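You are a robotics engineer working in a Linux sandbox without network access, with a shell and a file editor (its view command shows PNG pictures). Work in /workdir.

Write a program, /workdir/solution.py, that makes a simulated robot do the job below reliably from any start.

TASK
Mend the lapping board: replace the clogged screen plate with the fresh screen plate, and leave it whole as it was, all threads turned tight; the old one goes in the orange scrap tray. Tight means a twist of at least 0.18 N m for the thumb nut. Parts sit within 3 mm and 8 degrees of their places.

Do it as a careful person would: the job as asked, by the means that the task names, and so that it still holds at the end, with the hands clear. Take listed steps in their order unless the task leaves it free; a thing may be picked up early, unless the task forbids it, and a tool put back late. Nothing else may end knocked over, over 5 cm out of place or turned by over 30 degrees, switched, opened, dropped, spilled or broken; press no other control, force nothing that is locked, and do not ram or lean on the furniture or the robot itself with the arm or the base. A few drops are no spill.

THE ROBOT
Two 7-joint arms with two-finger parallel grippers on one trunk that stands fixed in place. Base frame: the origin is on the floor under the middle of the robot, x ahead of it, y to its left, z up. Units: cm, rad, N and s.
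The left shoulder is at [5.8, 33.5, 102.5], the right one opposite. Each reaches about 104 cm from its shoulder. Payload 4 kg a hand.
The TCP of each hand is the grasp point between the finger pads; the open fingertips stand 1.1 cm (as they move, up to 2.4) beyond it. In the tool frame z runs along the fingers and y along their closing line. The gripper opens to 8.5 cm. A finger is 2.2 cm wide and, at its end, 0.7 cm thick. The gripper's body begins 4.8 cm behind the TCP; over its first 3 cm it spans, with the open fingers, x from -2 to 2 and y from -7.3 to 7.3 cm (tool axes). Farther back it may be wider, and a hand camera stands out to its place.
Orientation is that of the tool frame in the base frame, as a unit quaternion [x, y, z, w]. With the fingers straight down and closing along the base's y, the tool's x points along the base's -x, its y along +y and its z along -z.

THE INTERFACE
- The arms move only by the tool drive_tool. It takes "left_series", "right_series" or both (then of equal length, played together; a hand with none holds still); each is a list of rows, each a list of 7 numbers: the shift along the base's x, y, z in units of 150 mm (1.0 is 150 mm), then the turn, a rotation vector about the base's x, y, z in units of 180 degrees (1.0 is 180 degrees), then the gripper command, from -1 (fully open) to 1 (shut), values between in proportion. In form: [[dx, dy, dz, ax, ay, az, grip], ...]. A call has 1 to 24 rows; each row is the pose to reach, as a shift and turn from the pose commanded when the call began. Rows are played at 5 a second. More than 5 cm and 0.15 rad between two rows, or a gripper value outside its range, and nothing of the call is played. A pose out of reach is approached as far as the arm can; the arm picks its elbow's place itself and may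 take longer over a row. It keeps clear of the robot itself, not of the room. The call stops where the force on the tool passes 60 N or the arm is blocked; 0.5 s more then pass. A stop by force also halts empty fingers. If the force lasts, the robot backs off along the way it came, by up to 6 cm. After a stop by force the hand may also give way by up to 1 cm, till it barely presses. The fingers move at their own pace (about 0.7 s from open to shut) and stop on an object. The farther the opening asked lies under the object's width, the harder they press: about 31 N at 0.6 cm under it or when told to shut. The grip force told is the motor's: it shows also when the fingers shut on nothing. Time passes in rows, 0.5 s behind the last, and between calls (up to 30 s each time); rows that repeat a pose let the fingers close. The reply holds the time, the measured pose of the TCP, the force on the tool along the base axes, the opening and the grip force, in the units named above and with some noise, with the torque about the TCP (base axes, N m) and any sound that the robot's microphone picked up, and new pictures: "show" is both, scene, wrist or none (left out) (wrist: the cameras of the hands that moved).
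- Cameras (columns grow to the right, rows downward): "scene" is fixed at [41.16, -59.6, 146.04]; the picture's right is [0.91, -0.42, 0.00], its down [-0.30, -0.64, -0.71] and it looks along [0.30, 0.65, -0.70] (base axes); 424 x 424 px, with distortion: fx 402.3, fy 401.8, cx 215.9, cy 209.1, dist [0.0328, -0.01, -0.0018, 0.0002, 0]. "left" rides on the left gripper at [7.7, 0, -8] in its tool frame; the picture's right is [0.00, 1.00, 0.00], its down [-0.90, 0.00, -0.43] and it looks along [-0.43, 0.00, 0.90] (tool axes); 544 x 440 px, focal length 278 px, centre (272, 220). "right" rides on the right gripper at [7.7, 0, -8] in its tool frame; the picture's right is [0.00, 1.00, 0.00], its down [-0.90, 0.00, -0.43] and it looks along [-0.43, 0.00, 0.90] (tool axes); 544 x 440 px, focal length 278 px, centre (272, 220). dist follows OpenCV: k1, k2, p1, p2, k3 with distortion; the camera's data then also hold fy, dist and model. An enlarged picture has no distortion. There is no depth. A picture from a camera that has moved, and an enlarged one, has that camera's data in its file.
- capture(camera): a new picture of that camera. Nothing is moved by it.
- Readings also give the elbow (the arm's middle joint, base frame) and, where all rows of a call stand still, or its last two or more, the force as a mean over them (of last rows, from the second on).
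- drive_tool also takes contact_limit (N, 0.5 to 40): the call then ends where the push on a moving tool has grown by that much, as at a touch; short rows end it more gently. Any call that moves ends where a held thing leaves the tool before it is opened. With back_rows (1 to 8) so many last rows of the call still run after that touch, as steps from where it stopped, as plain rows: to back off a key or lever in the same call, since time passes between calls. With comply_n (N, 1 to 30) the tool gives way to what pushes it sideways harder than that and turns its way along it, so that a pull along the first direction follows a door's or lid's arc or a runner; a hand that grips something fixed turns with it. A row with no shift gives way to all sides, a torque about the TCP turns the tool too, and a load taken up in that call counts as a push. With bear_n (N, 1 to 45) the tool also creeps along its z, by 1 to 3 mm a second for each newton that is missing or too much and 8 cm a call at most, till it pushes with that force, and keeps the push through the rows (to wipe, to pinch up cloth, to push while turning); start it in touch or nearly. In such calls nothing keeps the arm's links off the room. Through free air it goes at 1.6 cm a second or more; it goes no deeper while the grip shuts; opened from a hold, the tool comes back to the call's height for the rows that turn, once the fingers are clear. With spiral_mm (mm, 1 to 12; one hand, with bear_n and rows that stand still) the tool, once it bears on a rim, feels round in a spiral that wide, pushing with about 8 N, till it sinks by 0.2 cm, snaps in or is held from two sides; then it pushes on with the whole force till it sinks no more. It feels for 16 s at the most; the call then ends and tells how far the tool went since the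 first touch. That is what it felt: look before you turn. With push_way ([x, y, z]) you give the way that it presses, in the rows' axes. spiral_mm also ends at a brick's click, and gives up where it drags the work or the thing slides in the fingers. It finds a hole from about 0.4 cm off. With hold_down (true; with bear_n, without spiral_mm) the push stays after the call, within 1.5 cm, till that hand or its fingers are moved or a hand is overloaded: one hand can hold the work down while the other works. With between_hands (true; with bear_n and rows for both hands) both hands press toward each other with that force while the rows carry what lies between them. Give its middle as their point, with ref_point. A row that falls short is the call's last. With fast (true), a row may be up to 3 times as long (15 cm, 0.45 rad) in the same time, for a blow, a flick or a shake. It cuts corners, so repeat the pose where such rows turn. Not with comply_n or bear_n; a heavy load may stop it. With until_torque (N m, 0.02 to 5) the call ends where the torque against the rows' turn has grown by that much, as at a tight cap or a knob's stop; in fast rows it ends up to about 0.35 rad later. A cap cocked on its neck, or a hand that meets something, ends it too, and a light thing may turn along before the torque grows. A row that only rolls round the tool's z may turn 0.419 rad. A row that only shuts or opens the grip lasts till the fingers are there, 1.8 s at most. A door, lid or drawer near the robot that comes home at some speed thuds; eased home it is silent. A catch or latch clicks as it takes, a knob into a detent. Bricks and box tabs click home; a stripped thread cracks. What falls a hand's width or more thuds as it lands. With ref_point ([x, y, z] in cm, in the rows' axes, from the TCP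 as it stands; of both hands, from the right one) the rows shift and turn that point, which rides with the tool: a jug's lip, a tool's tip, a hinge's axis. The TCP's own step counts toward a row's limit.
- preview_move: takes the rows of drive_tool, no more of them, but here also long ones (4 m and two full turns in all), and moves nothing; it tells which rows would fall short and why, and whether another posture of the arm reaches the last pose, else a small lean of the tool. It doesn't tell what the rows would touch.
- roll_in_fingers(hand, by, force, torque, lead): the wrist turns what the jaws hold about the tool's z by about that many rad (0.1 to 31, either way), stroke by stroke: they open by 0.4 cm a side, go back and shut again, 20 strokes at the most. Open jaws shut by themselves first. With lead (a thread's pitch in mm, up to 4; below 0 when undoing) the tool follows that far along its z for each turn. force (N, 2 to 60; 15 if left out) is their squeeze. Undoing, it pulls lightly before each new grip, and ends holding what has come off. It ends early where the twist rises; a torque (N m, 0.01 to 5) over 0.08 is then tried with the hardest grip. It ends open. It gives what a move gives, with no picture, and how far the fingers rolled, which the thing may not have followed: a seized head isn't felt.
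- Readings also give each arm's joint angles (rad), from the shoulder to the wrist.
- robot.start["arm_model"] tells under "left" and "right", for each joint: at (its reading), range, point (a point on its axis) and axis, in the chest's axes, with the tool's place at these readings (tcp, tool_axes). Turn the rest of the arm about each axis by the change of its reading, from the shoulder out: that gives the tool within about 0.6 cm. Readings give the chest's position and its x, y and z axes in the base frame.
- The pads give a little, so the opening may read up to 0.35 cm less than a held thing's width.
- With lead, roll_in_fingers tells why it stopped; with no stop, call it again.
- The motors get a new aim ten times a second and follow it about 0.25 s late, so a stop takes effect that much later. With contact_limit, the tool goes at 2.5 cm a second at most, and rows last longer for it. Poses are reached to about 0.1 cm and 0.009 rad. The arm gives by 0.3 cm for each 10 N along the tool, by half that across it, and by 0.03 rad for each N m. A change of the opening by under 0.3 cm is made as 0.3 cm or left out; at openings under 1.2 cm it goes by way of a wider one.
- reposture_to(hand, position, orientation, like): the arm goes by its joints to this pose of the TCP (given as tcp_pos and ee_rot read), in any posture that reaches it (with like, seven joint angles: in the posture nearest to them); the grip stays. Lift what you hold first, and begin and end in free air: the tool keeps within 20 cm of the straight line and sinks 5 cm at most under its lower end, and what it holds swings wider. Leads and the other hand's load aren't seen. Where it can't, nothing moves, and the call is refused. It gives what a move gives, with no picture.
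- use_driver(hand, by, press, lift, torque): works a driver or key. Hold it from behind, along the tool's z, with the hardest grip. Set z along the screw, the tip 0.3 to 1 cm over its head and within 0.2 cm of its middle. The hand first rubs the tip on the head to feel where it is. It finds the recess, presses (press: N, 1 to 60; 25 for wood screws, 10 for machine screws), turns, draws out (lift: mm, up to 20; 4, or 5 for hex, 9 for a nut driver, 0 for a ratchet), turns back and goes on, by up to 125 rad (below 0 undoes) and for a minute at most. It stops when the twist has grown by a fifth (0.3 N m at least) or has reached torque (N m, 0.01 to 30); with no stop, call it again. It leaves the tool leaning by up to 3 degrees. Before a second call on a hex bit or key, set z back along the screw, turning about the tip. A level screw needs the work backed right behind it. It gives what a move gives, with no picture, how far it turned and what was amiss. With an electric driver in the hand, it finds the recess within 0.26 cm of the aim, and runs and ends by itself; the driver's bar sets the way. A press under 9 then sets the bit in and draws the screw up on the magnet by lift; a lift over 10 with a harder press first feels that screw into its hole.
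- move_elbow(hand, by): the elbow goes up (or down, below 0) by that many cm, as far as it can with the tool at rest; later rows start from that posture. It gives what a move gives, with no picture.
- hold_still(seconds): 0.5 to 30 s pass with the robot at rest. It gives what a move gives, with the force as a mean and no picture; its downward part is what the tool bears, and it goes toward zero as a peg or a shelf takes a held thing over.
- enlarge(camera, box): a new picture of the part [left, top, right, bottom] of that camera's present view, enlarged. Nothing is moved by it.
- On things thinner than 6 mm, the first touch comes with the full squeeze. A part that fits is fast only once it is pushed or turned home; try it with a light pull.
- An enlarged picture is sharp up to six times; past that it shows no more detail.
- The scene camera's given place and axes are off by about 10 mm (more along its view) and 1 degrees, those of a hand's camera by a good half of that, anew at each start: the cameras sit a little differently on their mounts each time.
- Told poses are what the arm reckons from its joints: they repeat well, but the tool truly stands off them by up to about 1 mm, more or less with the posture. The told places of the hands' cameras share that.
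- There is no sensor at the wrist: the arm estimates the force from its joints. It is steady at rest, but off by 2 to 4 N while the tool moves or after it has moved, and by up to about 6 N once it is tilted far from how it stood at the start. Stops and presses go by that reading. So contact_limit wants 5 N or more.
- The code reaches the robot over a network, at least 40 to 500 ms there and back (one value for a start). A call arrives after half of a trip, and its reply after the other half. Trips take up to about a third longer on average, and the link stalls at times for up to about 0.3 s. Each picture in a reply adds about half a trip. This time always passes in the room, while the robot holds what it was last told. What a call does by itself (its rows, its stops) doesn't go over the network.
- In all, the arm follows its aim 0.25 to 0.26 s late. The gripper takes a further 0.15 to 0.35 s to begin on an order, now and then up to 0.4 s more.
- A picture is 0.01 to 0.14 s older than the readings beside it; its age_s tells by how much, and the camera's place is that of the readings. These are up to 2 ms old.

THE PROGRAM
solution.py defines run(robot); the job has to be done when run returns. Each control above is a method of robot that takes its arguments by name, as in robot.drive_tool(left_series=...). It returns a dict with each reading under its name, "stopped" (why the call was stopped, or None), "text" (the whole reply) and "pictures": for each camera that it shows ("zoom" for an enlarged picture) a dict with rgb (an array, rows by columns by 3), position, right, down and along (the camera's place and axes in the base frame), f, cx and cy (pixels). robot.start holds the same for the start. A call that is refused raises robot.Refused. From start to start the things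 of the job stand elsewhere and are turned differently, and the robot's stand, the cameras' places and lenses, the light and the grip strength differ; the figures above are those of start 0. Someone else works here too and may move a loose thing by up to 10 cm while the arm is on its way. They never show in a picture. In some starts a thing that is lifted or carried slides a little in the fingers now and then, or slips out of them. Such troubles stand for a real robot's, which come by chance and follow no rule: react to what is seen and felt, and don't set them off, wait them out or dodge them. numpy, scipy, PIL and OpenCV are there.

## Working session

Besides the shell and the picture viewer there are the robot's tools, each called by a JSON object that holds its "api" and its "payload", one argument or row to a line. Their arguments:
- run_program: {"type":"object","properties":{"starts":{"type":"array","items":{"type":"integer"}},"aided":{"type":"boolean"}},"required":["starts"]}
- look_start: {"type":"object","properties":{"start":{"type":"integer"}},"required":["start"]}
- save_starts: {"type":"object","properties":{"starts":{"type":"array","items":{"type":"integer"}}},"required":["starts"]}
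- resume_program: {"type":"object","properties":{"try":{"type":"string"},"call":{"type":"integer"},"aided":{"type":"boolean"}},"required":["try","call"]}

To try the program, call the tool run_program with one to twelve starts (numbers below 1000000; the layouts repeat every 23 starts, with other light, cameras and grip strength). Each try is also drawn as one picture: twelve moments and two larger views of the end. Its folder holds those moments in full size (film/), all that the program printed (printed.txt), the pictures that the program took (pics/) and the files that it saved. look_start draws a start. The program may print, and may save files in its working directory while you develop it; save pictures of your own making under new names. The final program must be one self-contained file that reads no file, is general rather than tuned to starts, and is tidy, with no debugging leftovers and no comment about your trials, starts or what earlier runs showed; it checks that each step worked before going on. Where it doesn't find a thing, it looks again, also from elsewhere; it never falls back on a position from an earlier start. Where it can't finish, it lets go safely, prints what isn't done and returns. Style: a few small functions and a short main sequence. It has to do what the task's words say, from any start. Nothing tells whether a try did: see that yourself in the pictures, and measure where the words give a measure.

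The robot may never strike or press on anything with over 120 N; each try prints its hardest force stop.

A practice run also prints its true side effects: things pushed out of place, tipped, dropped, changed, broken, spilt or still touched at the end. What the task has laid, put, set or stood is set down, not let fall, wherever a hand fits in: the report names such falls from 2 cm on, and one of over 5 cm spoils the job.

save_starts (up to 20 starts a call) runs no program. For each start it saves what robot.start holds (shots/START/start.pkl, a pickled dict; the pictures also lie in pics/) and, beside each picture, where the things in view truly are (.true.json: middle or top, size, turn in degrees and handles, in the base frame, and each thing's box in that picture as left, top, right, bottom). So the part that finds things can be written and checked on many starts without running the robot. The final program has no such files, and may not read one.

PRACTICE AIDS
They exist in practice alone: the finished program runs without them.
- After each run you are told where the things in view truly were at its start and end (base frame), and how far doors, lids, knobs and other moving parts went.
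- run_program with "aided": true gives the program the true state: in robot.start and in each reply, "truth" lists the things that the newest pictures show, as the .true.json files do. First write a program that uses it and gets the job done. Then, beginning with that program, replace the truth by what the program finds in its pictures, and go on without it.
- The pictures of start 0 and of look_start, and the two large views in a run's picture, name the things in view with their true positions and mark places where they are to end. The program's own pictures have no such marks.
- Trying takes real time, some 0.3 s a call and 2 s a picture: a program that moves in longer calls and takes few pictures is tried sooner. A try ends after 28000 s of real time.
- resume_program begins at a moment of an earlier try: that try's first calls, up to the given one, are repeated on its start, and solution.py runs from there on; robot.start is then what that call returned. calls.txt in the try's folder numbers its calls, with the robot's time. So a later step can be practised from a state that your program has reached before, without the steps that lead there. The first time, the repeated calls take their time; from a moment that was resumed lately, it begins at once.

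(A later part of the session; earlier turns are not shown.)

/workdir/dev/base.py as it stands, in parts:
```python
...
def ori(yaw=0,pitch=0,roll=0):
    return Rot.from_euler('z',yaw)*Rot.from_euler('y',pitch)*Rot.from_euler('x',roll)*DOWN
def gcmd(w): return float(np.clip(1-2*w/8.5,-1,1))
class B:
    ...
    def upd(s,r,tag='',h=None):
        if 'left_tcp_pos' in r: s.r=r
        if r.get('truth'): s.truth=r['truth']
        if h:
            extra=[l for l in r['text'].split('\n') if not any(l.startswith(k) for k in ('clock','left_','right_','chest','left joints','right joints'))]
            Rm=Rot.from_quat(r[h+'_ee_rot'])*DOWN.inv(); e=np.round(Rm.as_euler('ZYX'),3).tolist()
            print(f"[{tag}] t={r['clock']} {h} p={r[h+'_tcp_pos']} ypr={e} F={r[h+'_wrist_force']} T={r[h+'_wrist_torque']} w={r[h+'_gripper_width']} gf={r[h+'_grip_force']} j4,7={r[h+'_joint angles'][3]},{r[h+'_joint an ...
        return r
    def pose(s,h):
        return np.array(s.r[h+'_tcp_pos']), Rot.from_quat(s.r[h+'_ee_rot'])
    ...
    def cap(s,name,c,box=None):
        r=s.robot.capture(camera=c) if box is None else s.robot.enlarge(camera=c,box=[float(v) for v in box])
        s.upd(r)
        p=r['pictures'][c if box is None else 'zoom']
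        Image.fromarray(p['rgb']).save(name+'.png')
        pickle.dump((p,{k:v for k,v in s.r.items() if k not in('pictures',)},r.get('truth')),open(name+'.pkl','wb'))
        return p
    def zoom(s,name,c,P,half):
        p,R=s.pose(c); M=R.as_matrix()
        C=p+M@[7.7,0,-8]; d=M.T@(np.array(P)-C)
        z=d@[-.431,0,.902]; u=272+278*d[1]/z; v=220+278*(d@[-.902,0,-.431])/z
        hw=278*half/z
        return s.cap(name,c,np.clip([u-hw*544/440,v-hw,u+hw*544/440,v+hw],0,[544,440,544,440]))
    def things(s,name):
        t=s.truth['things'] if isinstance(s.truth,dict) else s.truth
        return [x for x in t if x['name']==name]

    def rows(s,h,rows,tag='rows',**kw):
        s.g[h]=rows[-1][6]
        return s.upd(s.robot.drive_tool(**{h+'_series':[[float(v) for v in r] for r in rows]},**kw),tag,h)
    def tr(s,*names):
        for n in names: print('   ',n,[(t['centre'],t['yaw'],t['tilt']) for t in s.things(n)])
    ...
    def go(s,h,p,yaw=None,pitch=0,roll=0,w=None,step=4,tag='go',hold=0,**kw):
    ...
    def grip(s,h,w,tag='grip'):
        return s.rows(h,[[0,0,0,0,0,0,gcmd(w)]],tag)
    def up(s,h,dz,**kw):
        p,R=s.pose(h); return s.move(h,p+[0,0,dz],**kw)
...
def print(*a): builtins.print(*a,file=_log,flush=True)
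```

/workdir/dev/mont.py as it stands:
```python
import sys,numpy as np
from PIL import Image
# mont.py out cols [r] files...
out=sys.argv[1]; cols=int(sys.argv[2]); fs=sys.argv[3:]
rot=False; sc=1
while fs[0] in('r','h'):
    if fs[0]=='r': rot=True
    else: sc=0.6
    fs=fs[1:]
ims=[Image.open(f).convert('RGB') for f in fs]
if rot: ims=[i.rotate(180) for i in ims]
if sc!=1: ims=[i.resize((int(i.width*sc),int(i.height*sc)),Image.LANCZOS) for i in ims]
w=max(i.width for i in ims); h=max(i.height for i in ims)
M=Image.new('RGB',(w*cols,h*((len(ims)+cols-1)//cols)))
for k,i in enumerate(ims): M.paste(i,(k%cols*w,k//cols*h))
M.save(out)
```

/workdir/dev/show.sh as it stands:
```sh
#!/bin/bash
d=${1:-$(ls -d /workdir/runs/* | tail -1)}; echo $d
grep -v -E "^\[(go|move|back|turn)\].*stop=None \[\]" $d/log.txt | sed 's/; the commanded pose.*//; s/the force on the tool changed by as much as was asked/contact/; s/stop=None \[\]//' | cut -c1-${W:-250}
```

```bash
cd /workdir
cat > dev/e7.py <<'E'
def run(robot):
    b=B(robot); h='left'; b.g[h]=gcmd(7)
    a=np.radians(-16.8); Y=np.pi+a
    n=np.array([np.cos(a),np.sin(a),0]); u=np.array([-np.sin(a),np.cos(a),0])
    SL=np.array([68.6,16.95,0]); SR=np.array([62.82,-2.2,0]); Z=np.array([0,0,1.]); C=(SL+SR)/2
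    def held(name,half=3): 
        p,R=b.pose(h); b.zoom(name,h,p-1.2*Z,half)
    def weigh(s=1):
        b.upd(robot.hold_still(seconds=s),'weigh',h)
    f=np.radians(-18); fn=np.array([np.cos(f),np.sin(f),0]); F=np.array([71.6,25.5,0])
    L=0.35
    G=F+1.2*fn
    b.go(h,G+82*Z,f+np.pi,pitch=L); b.cap('c0',h); b.go(h,G+76.9*Z,pitch=L,contact_limit=5,step=.5); b.grip(h,4.8)
    b.go(h,G+84.5*Z,pitch=L); b.cap('fresh_held',h); b.tr('fresh screen plate','plate rest')
    G=C-1.2*u
    b.go(h,G+84.5*Z,a+np.pi/2,pitch=L); b.go(h,G+83.2*Z,pitch=L); b.cap('c1',h); b.tr('fresh screen plate')
    b.go(h,G+77.3*Z,pitch=L,contact_limit=5,step=.4); b.tr('fresh screen plate','lapping board'); b.cap('c2',h)
    b.grip(h,7); b.go(h,G+88*Z,pitch=L); b.tr('fresh screen plate','lapping board')
    for k,(S,P) in enumerate(((SL,np.array([58.1,34.35,0.])),(SR,np.array([52.03,-25,0.])))):
        if k==1:
            b.go(h,[50,35,95],Y); h='right'; Y-=2*np.pi
        b.go(h,P+88*Z,Y,w=4.2); b.go(h,P+78*Z); b.go(h,P+76.5*Z,contact_limit=5,step=.4); b.grip(h,2.0)
        b.go(h,P+85*Z); b.go(h,S+85*Z+0.15*n*k); b.go(h,S+84*Z+.15*n*k); b.go(h,S+79*Z+.15*n*k,contact_limit=5,step=.4); b.tr('screen clamp')
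        b.grip(h,4.2); b.up(h,7); b.cap('c3%d'%k,h)
    b.go(h,[45,-25,100]); h='left'; Y+=2*np.pi
    P=np.array([55.3,6.04,0])
    b.go(h,P+88*Z,1.5*np.pi-0.15,w=3.2); b.go(h,P+78.5*Z); b.go(h,P+76.9*Z,contact_limit=5,step=.4); b.cap('c4',h); b.tr('guide fence')
    b.grip(h,0.4); b.tr('guide fence'); b.up(h,8); b.cap('fence_held2',h); b.tr('guide fence')
    G=C+2.2*n+2.5*u
    b.go(h,G+85*Z,Y+np.pi/2); b.go(h,G+83.5*Z); b.cap('c5',h); b.tr('guide fence'); b.go(h,G+79.4*Z,contact_limit=5,step=.4); b.tr('guide fence')
    b.grip(h,2.8); b.up(h,7); b.tr('guide fence','screen clamp')
    P=np.array([53,22.93,0])
    b.go(h,P+86*Z,Y,w=3.6); b.go(h,P+78*Z); b.go(h,P+76.5*Z,contact_limit=5,step=.4); b.grip(h,1.2)
    b.go(h,P+85*Z); b.go(h,SL+85*Z); b.go(h,SL+84*Z); b.go(h,SL+81*Z,contact_limit=5,step=.4); b.tr('nylon collar'); b.grip(h,3.4); b.up(h,5)
    P=np.array([54.1,29.97,0])
    b.go(h,P+86*Z,Y,w=4.4); b.go(h,P+78*Z); b.go(h,P+76.6*Z,contact_limit=5,step=.4); b.grip(h,2.0)
    b.go(h,P+85*Z); b.go(h,SL+85*Z,5.4); b.go(h,SL+84.2*Z); b.cap('c6',h); b.go(h,SL+81.5*Z,contact_limit=5,step=.4); b.tr('thumb nut'); b.cap('c7',h)
    g=gcmd(2.0); o=gcmd(4.0); A=5.4; N=14
    for k in range(9):
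        r=b.rows(h,[[0,0,0,0,0,0,g]]+[[0,0,-0.1*A/2/np.pi*(i+1)/N/15,0,0,-A*(i+1)/N/np.pi,g] for i in range(N)],'screw',until_torque=0.25); b.tr('thumb nut','lapping board')
        if r['stopped']: break
        b.rows(h,[[0,0,0,0,0,0,o]]+[[0,0,0,0,0,A*(i+1)/N/np.pi,o] for i in range(N)],'back')
    weigh(2)
E
cat dev/base.py dev/e7.py > solution.py
```

```text
(no output)
```

{"api": "resume_program", "payload": {
  "try": "009_start0",
  "call": 216,
  "aided": true
}}

```text
start 0: the program ran to its end; ended at 591 s after 74 calls; force stops 0; side effects: lp nut0 is still touched; picture: runs/010_start0/film.png
truly, at the start (base frame, cm): lapping board middle [65.9, 7.5, 77.5], turned -106.0 degrees; fresh screen plate middle [71.6, 25.5, 75.6], turned -18.0 degrees; guide fence middle [65.9, 7.5, 78.0], turned -106.0 degrees; screen clamp middle [68.7, 17.1, 77.6], turned -106.0 degrees; nylon collar middle [68.7, 17.1, 79.4], turned -106.0 degrees; screen clamp middle [63.1, -2.1, 77.6], turned -106.0 degrees; nylon collar middle [63.1, -2.1, 79.4], turned -106.0 degrees; thumb nut middle [68.7, 17.1, 80.5], turned -106.0 degrees; thumb nut middle [63.1, -2.1, 80.5], turned -106.0 degrees; clogged screen plate middle [65.9, 7.5, 76.6], turned -106.0 degrees; orange scrap tray top [72.6, -21.3, 74.4], turned 62.0 degrees; plate rest middle [71.6, 25.5, 74.6], turned -108.0 degrees; scrap tray middle [72.6, -21.3, 75.4], turned 62.0 degrees
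truly, at the end (base frame, cm): lapping board middle [65.7, 7.3, 77.5], turned -107.0 degrees; fresh screen plate middle [65.6, 7.2, 76.6], turned -107.0 degrees; guide fence middle [69.4, 4.9, 76.4], turned -132.0 degrees; screen clamp middle [73.6, 10.5, 75.5], turned 48.0 degrees; nylon collar middle [72.2, 31.5, 74.4], turned 58.0 degrees; screen clamp middle [71.0, -2.8, 74.6], turned -142.0 degrees; nylon collar middle [52.0, -10.9, 74.4], turned -104.0 degrees; thumb nut middle [68.6, 16.9, 81.1], turned -64.0 degrees; thumb nut middle [52.1, -17.8, 74.7], turned 42.0 degrees; clogged screen plate middle [72.7, -21.3, 74.8], turned -29.0 degrees; orange scrap tray top [72.6, -21.3, 74.4], turned 62.0 degrees; plate rest middle [71.6, 25.4, 74.6], turned -109.0 degrees; scrap tray middle [72.6, -21.3, 75.4], turned 62.0 degrees; wax signet pattern middle [69.5, -48.7, 76.4], turned -90.0 degrees; lapping board leaflet middle [104.3, -6.0, 87.3], turned -91.0 degrees; wax bezel pattern middle [74.1, -48.7, 76.6], turned -90.0 degrees
```

```bash
cd /workdir; W=215 dev/show.sh; d=$(ls -d runs/* | tail -1); tail -1 $d/calls.txt; cd $d;  python3 ../../dev/mont.py /workdir/m.png 3 h fresh_held.png c1.png c2.png c30.png c4.png fence_held2.png c5.png c6.png c7.png
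```

```text
/workdir/runs/010_start0
[grip] t=467.1 left p=[72.74, 25.14, 76.83] ypr=[2.818, 0.345, -0.005] F=[0.6, -1.6, 0.3] T=[0.25, -0.05, 0.32] w=5.61 gf=30.5 j4,7=1.4,0.939 
    fresh screen plate [([71.6, 25.4, 83.3], -19.0, 1)]
    plate rest [([71.6, 25.4, 74.6], -109.0, 0)]
    fresh screen plate [([65.7, 7.2, 82.0], -107.0, 0)]
[go] t=477.6 left p=[65.35, 6.19, 77.8] ypr=[1.28, 0.347, 0.002] F=[0.0, 0.4, -0.4] T=[-0.03, -0.14, 0.03] w=5.61 gf=30.1 j4,7=1.005,1.92 stop=stopped in row 15 (left hand): contact
    fresh screen plate [([65.7, 7.2, 76.6], -107.0, 0)]
    lapping board [([65.7, 7.3, 77.5], -107.0, 0)]
[grip] t=479.5 left p=[65.35, 6.19, 77.8] ypr=[1.28, 0.347, 0.002] F=[0.1, 0.1, -0.5] T=[0.01, -0.12, 0.05] w=7.0 gf=0.1 j4,7=1.005,1.92 
    fresh screen plate [([65.7, 7.2, 76.6], -107.0, 0)]
    lapping board [([65.7, 7.3, 77.5], -107.0, 0)]
[grip] t=489.4 left p=[58.13, 34.27, 76.48] ypr=[2.845, -0.006, -0.001] F=[-1.2, 1.1, 1.0] T=[-0.05, -0.35, 0.3] w=2.84 gf=30.5 j4,7=1.59,0.908 
[go] t=495.3 left p=[68.59, 16.94, 83.53] ypr=[2.845, 0.0, 0.0] F=[-0.1, -1.2, 1.1] T=[0.23, -0.21, 0.18] w=2.81 gf=30.2 j4,7=0.96,0.4 stop=stopped in row 4 (left hand): contact
    screen clamp [([68.4, 16.8, 81.6], -108.0, 0), ([52.0, -25.0, 74.6], -106.0, 0)]
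[grip] t=496.5 left p=[68.6, 16.95, 83.52] ypr=[2.845, 0.0, 0.0] F=[0.3, -1.1, 0.1] T=[0.21, -0.25, 0.17] w=4.19 gf=0.0 j4,7=0.962,0.4 
[grip] t=507.9 right p=[52.05, -25.0, 76.58] ypr=[2.85, -0.003, -0.004] F=[1.0, 0.0, 0.2] T=[-0.11, 0.07, 0.2] w=2.81 gf=30.5 j4,7=1.761,-1.087 
[go] t=516.1 right p=[62.88, -2.17, 83.62] ypr=[2.848, 0.001, -0.004] F=[-0.3, -1.2, -2.0] T=[0.02, 0.04, 0.09] w=2.81 gf=30.0 j4,7=0.925,-1.094 stop=stopped in row 3 (right hand): contact
    screen clamp [([67.6, 15.5, 79.2], -14.0, 90), ([62.9, -2.2, 81.6], -107.0, 0)]
[grip] t=517.5 right p=[62.9, -2.15, 83.65] ypr=[2.848, 0.003, -0.005] F=[0.1, -0.4, -2.1] T=[0.04, 0.04, 0.09] w=4.19 gf=0.0 j4,7=0.925,-1.094 
    guide fence [([52.8, 3.9, 74.5], -98.0, 14)]
[grip] t=531.1 left p=[55.24, 6.0, 76.84] ypr=[-1.721, -0.003, -0.003] F=[0.7, -0.5, 0.0] T=[0.25, -0.11, 0.21] w=1.19 gf=22.2 j4,7=1.435,-1.216 
    guide fence [([52.7, 3.9, 75.0], -99.0, 1)]
    guide fence [([52.7, 3.9, 83.1], -99.0, 1)]
    guide fence [([65.7, 7.3, 81.8], -107.0, 2)]
[go] t=537.5 left p=[68.57, 9.1, 83.21] ypr=[-1.862, -0.0, -0.003] F=[-0.3, -0.2, -1.3] T=[0.14, -0.2, -0.05] w=1.19 gf=22.3 j4,7=0.81,-1.267 stop=stopped in row 3 (left hand): contact
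    guide fence [([65.7, 7.4, 81.5], -107.0, 1)]
[grip] t=538.9 left p=[68.48, 9.14, 83.27] ypr=[-1.862, 0.001, -0.002] F=[0.2, -0.2, -1.0] T=[0.02, -0.04, -0.03] w=2.84 gf=0.0 j4,7=0.817,-1.264 
    guide fence [([65.8, 7.2, 80.0], -108.0, 15)]
    screen clamp [([67.6, 15.5, 79.2], -14.0, 90), ([71.0, -2.8, 74.6], -142.0, 180)]
[grip] t=548.4 left p=[52.95, 22.95, 76.56] ypr=[2.843, -0.002, 0.0] F=[-1.0, -2.3, 0.4] T=[0.34, -0.27, 0.08] w=2.08 gf=30.6 j4,7=1.751,0.74 
[go] t=553.9 left p=[68.68, 16.88, 84.54] ypr=[2.843, 0.011, 0.004] F=[0.4, -1.3, 0.0] T=[0.24, -0.06, 0.11] w=2.08 gf=30.5 j4,7=0.962,0.387 stop=stopped in row 3 (left hand): contact
    nylon collar [([68.7, 16.8, 82.4], -105.0, 0), ([52.0, -10.9, 74.4], -104.0, 0)]
[grip] t=555.5 left p=[68.57, 16.92, 84.43] ypr=[2.843, 0.002, 0.002] F=[0.2, -0.6, -1.3] T=[0.07, -0.12, 0.07] w=3.37 gf=0.0 j4,7=0.951,0.384 
[grip] t=562.8 left p=[54.15, 29.95, 76.67] ypr=[2.85, 0.001, 0.006] F=[-0.5, -0.2, 1.1] T=[0.29, -0.32, 0.14] w=2.87 gf=25.4 j4,7=1.742,0.852 
[go] t=572.0 left p=[68.62, 16.97, 83.7] ypr=[-0.883, -0.005, 0.003] F=[0.2, 0.1, 0.4] T=[0.02, -0.05, 0.26] w=2.87 gf=25.4 j4,7=0.976,-2.016 stop=stopped in row 3 (left hand): contact
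    thumb nut [([68.7, 16.7, 81.8], -20.0, 1), ([52.1, -17.8, 74.7], 42.0, 0)]
[screw] t=578.4 left p=[68.68, 16.98, 83.68] ypr=[0.002, -0.002, -0.004] F=[-1.0, -0.7, -0.6] T=[0.11, -0.25, 0.05] w=2.87 gf=25.4 j4,7=0.915,2.466 
    thumb nut [([68.8, 16.9, 81.8], 31.0, 1), ([52.1, -17.8, 74.7], 42.0, 0)]
    lapping board [([65.7, 7.3, 77.5], -107.0, 0)]
[screw] t=588.2 left p=[68.68, 16.97, 83.61] ypr=[-2.509, 0.001, 0.003] F=[-0.4, -1.0, -1.2] T=[0.19, -0.14, -0.06] w=2.84 gf=30.7 j4,7=0.941,-0.859 stop=stopped in row 6 (left hand): the torque grew by the amount a
    thumb nut [([68.6, 16.9, 81.1], -64.0, 0), ([52.1, -17.8, 74.7], 42.0, 0)]
    lapping board [([65.7, 7.3, 77.5], -107.0, 0)]
[weigh] t=591.0 left p=[68.68, 16.97, 83.61] ypr=[-2.509, 0.004, 0.001] F=[-0.7, -0.9, -1.2] T=[0.2, -0.13, -0.06] w=2.84 gf=31.1 j4,7=0.941,-0.86 
290 591.0 s hold_still
```

```bash
cd /workdir
cat > dev/e8.py <<'E'
def run(robot):
    b=B(robot); Z=np.array([0,0,1.])
    nuts=sorted(b.things('thumb nut'),key=lambda t:t['centre'][1]); a=np.radians(nuts[0]['yaw']+90)
    b.go('right',[62,-22,99],-np.pi,hold=2); b.go('left',[62,22,99],np.pi,hold=2)
    b.cap('svL','left'); b.cap('svR','right')
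    b.go('right',[40,-42,100])
    h='left'; S=np.array(nuts[1]['centre']); S[2]=81.3
    k=0
    for yaw,off,side,z in ((np.pi,7.7,0,6),(np.pi,2,0,4.5),(np.pi,9,3,13),(np.pi/2+.4,2,0,5),(np.pi+1.3,5,-2,9),(np.pi+2.0,1,0,4.5),(np.pi,9,-4,5),(np.pi,3,5,5)):
        d=np.array([np.cos(yaw),np.sin(yaw),0]); e=np.array([-d[1],d[0],0])
        T=S+off*d+side*e+z*Z
        r=b.go(h,T,yaw); p1=b.pose(h)[0]
        r=b.upd(robot.hold_still(seconds=0.5)); p2=b.pose(h)[0]
        b.zoom('cal%d'%k,h,S,3.2); p3=b.pose(h)[0]
        print('err',np.round(p1-T,2),np.round(p2-T,2),np.round(p3-T,2))
        if k in(0,2,4): b.cap('full%d'%k,h)
        k+=1
E
cat dev/base.py dev/e8.py > solution.py
```

```text
(no output)
```

{"api": "run_program", "payload": {
  "starts": [0,8,12,13,15,19],
  "aided": true
}}

```text
start 0: the program ran to its end; ended at 53 s after 34 calls; force stops 0; side effects: none; picture: runs/011_start0/film.png
truly, at the start (base frame, cm): lapping board middle [65.9, 7.5, 77.5], turned -106.0 degrees; fresh screen plate middle [71.6, 25.5, 75.6], turned -18.0 degrees; guide fence middle [65.9, 7.5, 78.0], turned -106.0 degrees; screen clamp middle [68.7, 17.1, 77.6], turned -106.0 degrees; nylon collar middle [68.7, 17.1, 79.4], turned -106.0 degrees; screen clamp middle [63.1, -2.1, 77.6], turned -106.0 degrees; nylon collar middle [63.1, -2.1, 79.4], turned -106.0 degrees; thumb nut middle [68.7, 17.1, 80.5], turned -106.0 degrees; thumb nut middle [63.1, -2.1, 80.5], turned -106.0 degrees; clogged screen plate middle [65.9, 7.5, 76.6], turned -106.0 degrees; orange scrap tray top [72.6, -21.3, 74.4], turned 62.0 degrees; plate rest middle [71.6, 25.5, 74.6], turned -108.0 degrees; scrap tray middle [72.6, -21.3, 75.4], turned 62.0 degrees
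truly, at the end (base frame, cm): lapping board middle [65.9, 7.5, 77.5], turned -106.0 degrees; fresh screen plate middle [71.6, 25.5, 75.6], turned -18.0 degrees; guide fence middle [65.9, 7.5, 78.0], turned -106.0 degrees; screen clamp middle [68.7, 17.1, 77.6], turned -106.0 degrees; nylon collar middle [68.7, 17.1, 79.4], turned -106.0 degrees; screen clamp middle [63.1, -2.1, 77.6], turned -106.0 degrees; nylon collar middle [63.1, -2.1, 79.4], turned -106.0 degrees; thumb nut middle [68.7, 17.1, 80.5], turned -106.0 degrees; thumb nut middle [63.1, -2.1, 80.5], turned -106.0 degrees; clogged screen plate middle [65.9, 7.5, 76.6], turned -106.0 degrees; orange scrap tray top [72.6, -21.3, 74.4], turned 62.0 degrees; plate rest middle [71.6, 25.5, 74.6], turned -108.0 degrees; scrap tray middle [72.6, -21.3, 75.4], turned 62.0 degrees; wax signet pattern middle [69.5, -48.7, 76.4], turned -90.0 degrees; pattern block middle [69.5, -55.0, 74.8], turned -90.0 degrees; wax bezel pattern middle [74.1, -48.7, 76.6], turned -90.0 degrees

start 8: the program ran to its end; ended at 55 s after 34 calls; force stops 0; side effects: none; picture: runs/011_start8/film.png
truly, at the start (base frame, cm): lapping board middle [58.8, 6.4, 77.5], turned -94.0 degrees; fresh screen plate middle [63.9, 25.4, 75.6], turned -3.0 degrees; guide fence middle [58.8, 6.4, 78.0], turned -94.0 degrees; screen clamp middle [59.5, 16.4, 77.6], turned -94.0 degrees; nylon collar middle [59.5, 16.4, 79.4], turned -94.0 degrees; screen clamp middle [58.1, -3.6, 77.6], turned -94.0 degrees; nylon collar middle [58.1, -3.6, 79.4], turned -94.0 degrees; thumb nut middle [59.5, 16.4, 80.5], turned -94.0 degrees; thumb nut middle [58.1, -3.6, 80.5], turned -94.0 degrees; clogged screen plate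 middle [58.8, 6.4, 76.6], turned -94.0 degrees; orange scrap tray top [69.5, -20.0, 74.4], turned -90.0 degrees; scrap tray middle [69.5, -20.0, 75.4], turned -90.0 degrees; plate rest middle [63.9, 25.4, 74.6], turned -93.0 degrees; wax band pattern middle [64.9, -38.7, 76.3], turned -90.0 degrees; wax signet pattern middle [69.5, -38.7, 76.4], turned -90.0 degrees; wax band pattern middle [64.9, -42.9, 76.3], turned -90.0 degrees
truly, at the end (base frame, cm): lapping board middle [58.8, 6.4, 77.5], turned -94.0 degrees; fresh screen plate middle [63.9, 25.4, 75.6], turned -3.0 degrees; guide fence middle [58.8, 6.4, 78.0], turned -94.0 degrees; screen clamp middle [59.5, 16.4, 77.6], turned -94.0 degrees; nylon collar middle [59.5, 16.4, 79.4], turned -94.0 degrees; screen clamp middle [58.1, -3.6, 77.6], turned -94.0 degrees; nylon collar middle [58.1, -3.6, 79.4], turned -94.0 degrees; thumb nut middle [59.5, 16.4, 80.5], turned -94.0 degrees; thumb nut middle [58.1, -3.6, 80.5], turned -94.0 degrees; clogged screen plate middle [58.8, 6.4, 76.6], turned -94.0 degrees; orange scrap tray top [69.5, -20.0, 74.4], turned -90.0 degrees; plate rest middle [63.9, 25.4, 74.6], turned -93.0 degrees; wax band pattern middle [64.9, -51.3, 76.3], turned -90.0 degrees; scrap tray middle [69.5, -20.0, 75.4], turned -90.0 degrees; pattern block middle [69.5, -45.0, 74.8], turned -90.0 degrees

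start 12: the program ran to its end; ended at 54 s after 34 calls; force stops 0; side effects: none; picture: runs/011_start12/film.png
truly, at the start (base frame, cm): lapping board middle [71.5, 11.3, 77.5], turned -107.0 degrees; fresh screen plate middle [77.6, 37.7, 75.6], turned -17.0 degrees; guide fence middle [71.5, 11.3, 78.0], turned -107.0 degrees; screen clamp middle [74.5, 20.9, 77.6], turned -107.0 degrees; nylon collar middle [74.5, 20.9, 79.4], turned -107.0 degrees; screen clamp middle [68.6, 1.8, 77.6], turned -107.0 degrees; nylon collar middle [68.6, 1.8, 79.4], turned -107.0 degrees; thumb nut middle [74.5, 20.9, 80.5], turned -107.0 degrees; thumb nut middle [68.6, 1.8, 80.5], turned -107.0 degrees; clogged screen plate middle [71.5, 11.3, 76.6], turned -107.0 degrees; orange scrap tray top [69.5, -20.0, 74.4], turned -90.0 degrees; scrap tray middle [69.5, -20.0, 75.4], turned -90.0 degrees; wax band pattern middle [64.9, -38.7, 76.3], turned -90.0 degrees
truly, at the end (base frame, cm): lapping board middle [71.5, 11.3, 77.5], turned -107.0 degrees; fresh screen plate middle [77.6, 37.7, 75.6], turned -17.0 degrees; guide fence middle [71.5, 11.3, 78.0], turned -107.0 degrees; screen clamp middle [74.5, 20.9, 77.6], turned -107.0 degrees; nylon collar middle [74.5, 20.9, 79.4], turned -107.0 degrees; screen clamp middle [68.6, 1.8, 77.6], turned -107.0 degrees; nylon collar middle [68.6, 1.8, 79.4], turned -107.0 degrees; thumb nut middle [74.5, 20.9, 80.5], turned -107.0 degrees; thumb nut middle [68.6, 1.8, 80.5], turned -107.0 degrees; clogged screen plate middle [71.5, 11.3, 76.6], turned -107.0 degrees; orange scrap tray top [69.5, -20.0, 74.4], turned -90.0 degrees; plate rest middle [77.6, 37.7, 74.6], turned -107.0 degrees; lapping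 board leaflet middle [98.5, -0.1, 87.3], turned -89.0 degrees; wax signet pattern middle [69.5, -38.7, 76.4], turned -90.0 degrees; scrap tray middle [69.5, -20.0, 75.4], turned -90.0 degrees; pattern block middle [69.5, -45.0, 74.8], turned -90.0 degrees

start 13: the program ran to its end; ended at 58 s after 34 calls; force stops 0; side effects: none; picture: runs/011_start13/film.png
truly, at the start (base frame, cm): lapping board middle [68.8, 30.5, 77.5], turned -80.0 degrees; fresh screen plate middle [70.4, 49.4, 75.6], turned 9.0 degrees; guide fence middle [68.8, 30.5, 78.0], turned -80.0 degrees; screen clamp middle [67.1, 40.4, 77.6], turned -80.0 degrees; nylon collar middle [67.1, 40.4, 79.4], turned -80.0 degrees; screen clamp middle [70.6, 20.7, 77.6], turned -80.0 degrees; nylon collar middle [70.6, 20.7, 79.4], turned -80.0 degrees; thumb nut middle [67.1, 40.4, 80.5], turned -80.0 degrees; thumb nut middle [70.6, 20.7, 80.5], turned -80.0 degrees; clogged screen plate middle [68.8, 30.5, 76.6], turned -80.0 degrees; orange scrap tray top [69.5, -10.0, 74.4], turned -90.0 degrees; scrap tray middle [69.5, -10.0, 75.4], turned -90.0 degrees; wax band pattern middle [64.9, -28.7, 76.3], turned -90.0 degrees; wax signet pattern middle [69.5, -28.7, 76.4], turned -90.0 degrees; wax band pattern middle [64.9, -32.9, 76.3], turned -90.0 degrees; wax bezel pattern middle [74.1, -28.7, 76.6], turned -90.0 degrees
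truly, at the end (base frame, cm): lapping board middle [68.8, 30.5, 77.5], turned -80.0 degrees; fresh screen plate middle [70.4, 49.4, 75.6], turned 9.0 degrees; guide fence middle [68.8, 30.5, 78.0], turned -80.0 degrees; screen clamp middle [67.1, 40.4, 77.6], turned -80.0 degrees; nylon collar middle [67.1, 40.4, 79.4], turned -80.0 degrees; screen clamp middle [70.6, 20.7, 77.6], turned -80.0 degrees; nylon collar middle [70.6, 20.7, 79.4], turned -80.0 degrees; thumb nut middle [67.1, 40.4, 80.5], turned -80.0 degrees; thumb nut middle [70.6, 20.7, 80.5], turned -80.0 degrees; clogged screen plate middle [68.8, 30.5, 76.6], turned -80.0 degrees; orange scrap tray top [69.5, -10.0, 74.4], turned -90.0 degrees; plate rest middle [70.4, 49.4, 74.6], turned -81.0 degrees; wax band pattern middle [64.9, -41.3, 76.3], turned -90.0 degrees; wax band pattern middle [64.9, -37.1, 76.3], turned -90.0 degrees; wax band pattern middle [64.9, -32.9, 76.3], turned -90.0 degrees; wax band pattern middle [64.9, -28.7, 76.3], turned -90.0 degrees

start 15: the program ran to its end; ended at 47 s after 34 calls; force stops 0; side effects: none; picture: runs/011_start15/film.png
truly, at the start (base frame, cm): lapping board middle [66.9, 9.7, 77.5], turned -108.0 degrees; fresh screen plate middle [73.4, 36.0, 75.6], turned -18.0 degrees; guide fence middle [66.9, 9.7, 78.0], turned -108.0 degrees; screen clamp middle [70.0, 19.2, 77.6], turned -108.0 degrees; nylon collar middle [70.0, 19.2, 79.4], turned -108.0 degrees; screen clamp middle [63.7, 0.2, 77.6], turned -108.0 degrees; nylon collar middle [63.7, 0.2, 79.4], turned -108.0 degrees; thumb nut middle [70.0, 19.2, 80.5], turned -108.0 degrees; thumb nut middle [63.7, 0.2, 80.5], turned -108.0 degrees; clogged screen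 plate middle [66.9, 9.7, 76.6], turned -108.0 degrees; orange scrap tray top [74.5, -15.0, 74.4], turned -90.0 degrees; wax band pattern middle [69.9, -33.7, 76.3], turned -90.0 degrees; wax signet pattern middle [74.5, -33.7, 76.4], turned -90.0 degrees; scrap tray middle [74.5, -15.0, 75.4], turned -90.0 degrees; wax signet pattern middle [74.5, -37.9, 76.4], turned -90.0 degrees; plate rest middle [73.4, 36.0, 74.6], turned -108.0 degrees
truly, at the end (base frame, cm): lapping board middle [66.9, 9.7, 77.5], turned -108.0 degrees; fresh screen plate middle [73.4, 36.0, 75.6], turned -18.0 degrees; guide fence middle [66.9, 9.7, 78.0], turned -108.0 degrees; screen clamp middle [70.0, 19.2, 77.6], turned -108.0 degrees; nylon collar middle [70.0, 19.2, 79.4], turned -108.0 degrees; screen clamp middle [63.7, 0.2, 77.6], turned -108.0 degrees; nylon collar middle [63.7, 0.2, 79.4], turned -108.0 degrees; thumb nut middle [70.0, 19.2, 80.5], turned -108.0 degrees; thumb nut middle [63.7, 0.2, 80.5], turned -108.0 degrees; clogged screen plate middle [66.9, 9.7, 76.6], turned -108.0 degrees; orange scrap tray top [74.5, -15.0, 74.4], turned -90.0 degrees; plate rest middle [73.4, 36.0, 74.6], turned -108.0 degrees; scrap tray middle [74.5, -15.0, 75.4], turned -90.0 degrees; lapping board leaflet middle [107.4, 8.8, 87.3], turned -104.0 degrees; wax signet pattern middle [74.5, -46.3, 76.4], turned -90.0 degrees; pattern block middle [74.5, -40.0, 74.8], turned -90.0 degrees

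start 19: the program ran to its end; ended at 56 s after 34 calls; force stops 0; side effects: none; picture: runs/011_start19/film.png
truly, at the start (base frame, cm): lapping board middle [62.7, 5.6, 77.5], turned -109.0 degrees; fresh screen plate middle [69.3, 31.9, 75.6], turned -19.0 degrees; guide fence middle [62.7, 5.6, 78.0], turned -109.0 degrees; screen clamp middle [65.8, 15.1, 77.6], turned -109.0 degrees; nylon collar middle [65.8, 15.1, 79.4], turned -109.0 degrees; screen clamp middle [59.5, -3.9, 77.6], turned -109.0 degrees; nylon collar middle [59.5, -3.9, 79.4], turned -109.0 degrees; thumb nut middle [65.8, 15.1, 80.5], turned -109.0 degrees; thumb nut middle [59.5, -3.9, 80.5], turned -109.0 degrees; clogged screen plate middle [62.7, 5.6, 76.6], turned -109.0 degrees; orange scrap tray top [69.5, -20.0, 74.4], turned -90.0 degrees; scrap tray middle [69.5, -20.0, 75.4], turned -90.0 degrees; wax band pattern middle [64.9, -38.7, 76.3], turned -90.0 degrees
truly, at the end (base frame, cm): lapping board middle [62.7, 5.6, 77.5], turned -109.0 degrees; fresh screen plate middle [69.3, 31.9, 75.6], turned -19.0 degrees; guide fence middle [62.7, 5.6, 78.0], turned -109.0 degrees; screen clamp middle [65.8, 15.1, 77.6], turned -109.0 degrees; nylon collar middle [65.8, 15.1, 79.4], turned -109.0 degrees; screen clamp middle [59.5, -3.9, 77.6], turned -109.0 degrees; nylon collar middle [59.5, -3.9, 79.4], turned -109.0 degrees; thumb nut middle [65.8, 15.1, 80.5], turned -109.0 degrees; thumb nut middle [59.5, -3.9, 80.5], turned -109.0 degrees; clogged screen plate middle [62.7, 5.6, 76.6], turned -109.0 degrees; orange scrap tray top [69.5, -20.0, 74.4], turned -90.0 degrees; plate rest middle [69.3, 31.9, 74.6], turned -109.0 degrees; scrap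 tray middle [69.5, -20.0, 75.4], turned -90.0 degrees; wax band pattern middle [64.9, -42.9, 76.3], turned -90.0 degrees; wax band pattern middle [64.9, -38.7, 76.3], turned -90.0 degrees; wax band pattern middle [64.9, -47.1, 76.3], turned -90.0 degrees
```

```bash
cd /workdir; for s in 0 12; do grep -E "err|reach" runs/011_start$s/log.txt | cut -c1-200; done; python3 dev/mont.py m.png 4 h $(for s in 0 8 12 13 15 19; do echo runs/011_start$s/{svL,svR,cal0,cal3}.png; done)
```

```text
err [ 0.05  0.02 -0.07] [ 0.05  0.03 -0.01] [ 0.05  0.03 -0.01]
err [-0.08 -0.02 -0.04] [-0.07 -0.05 -0.03] [-0.07 -0.05 -0.03]
err [0.01 0.01 0.05] [ 0.01  0.02 -0.01] [ 0.01  0.02 -0.01]
err [0.1  0.02 0.01] [ 0.06 -0.01  0.03] [ 0.06 -0.01  0.03]
err [-0.04 -0.04 -0.05] [-0.03 -0.01 -0.01] [-0.03 -0.01 -0.01]
err [ 0.05 -0.    0.04] [0.   0.05 0.02] [0.   0.05 0.02]
err [-0.01 -0.02  0.04] [0.   0.   0.03] [0.   0.   0.03]
err [-0.05 -0.04 -0.18] [-0.04 -0.03 -0.01] [-0.04 -0.03 -0.01]
err [-0.01  0.   -0.06] [-0.02  0.01 -0.02] [-0.02  0.01 -0.02]
err [-0.03  0.03  0.03] [-0.03  0.03 -0.02] [-0.03  0.03 -0.02]
err [ 0.01 -0.02 -0.11] [ 0.01 -0.02 -0.09] [ 0.01 -0.02 -0.09]
err [0.07 0.04 0.16] [0.07 0.04 0.15] [0.07 0.04 0.15]
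err [-0.1  -0.04 -0.02] [-0.08 -0.05 -0.02] [-0.08 -0.05 -0.02]
err [ 0.02 -0.    0.04] [ 0.   -0.    0.01] [ 0.   -0.    0.01]
err [0.   0.01 0.01] [ 0.02 -0.01 -0.01] [ 0.02 -0.01 -0.01]
err [ 0.01  0.08 -0.07] [ 0.    0.04 -0.02] [ 0.    0.04 -0.02]
```

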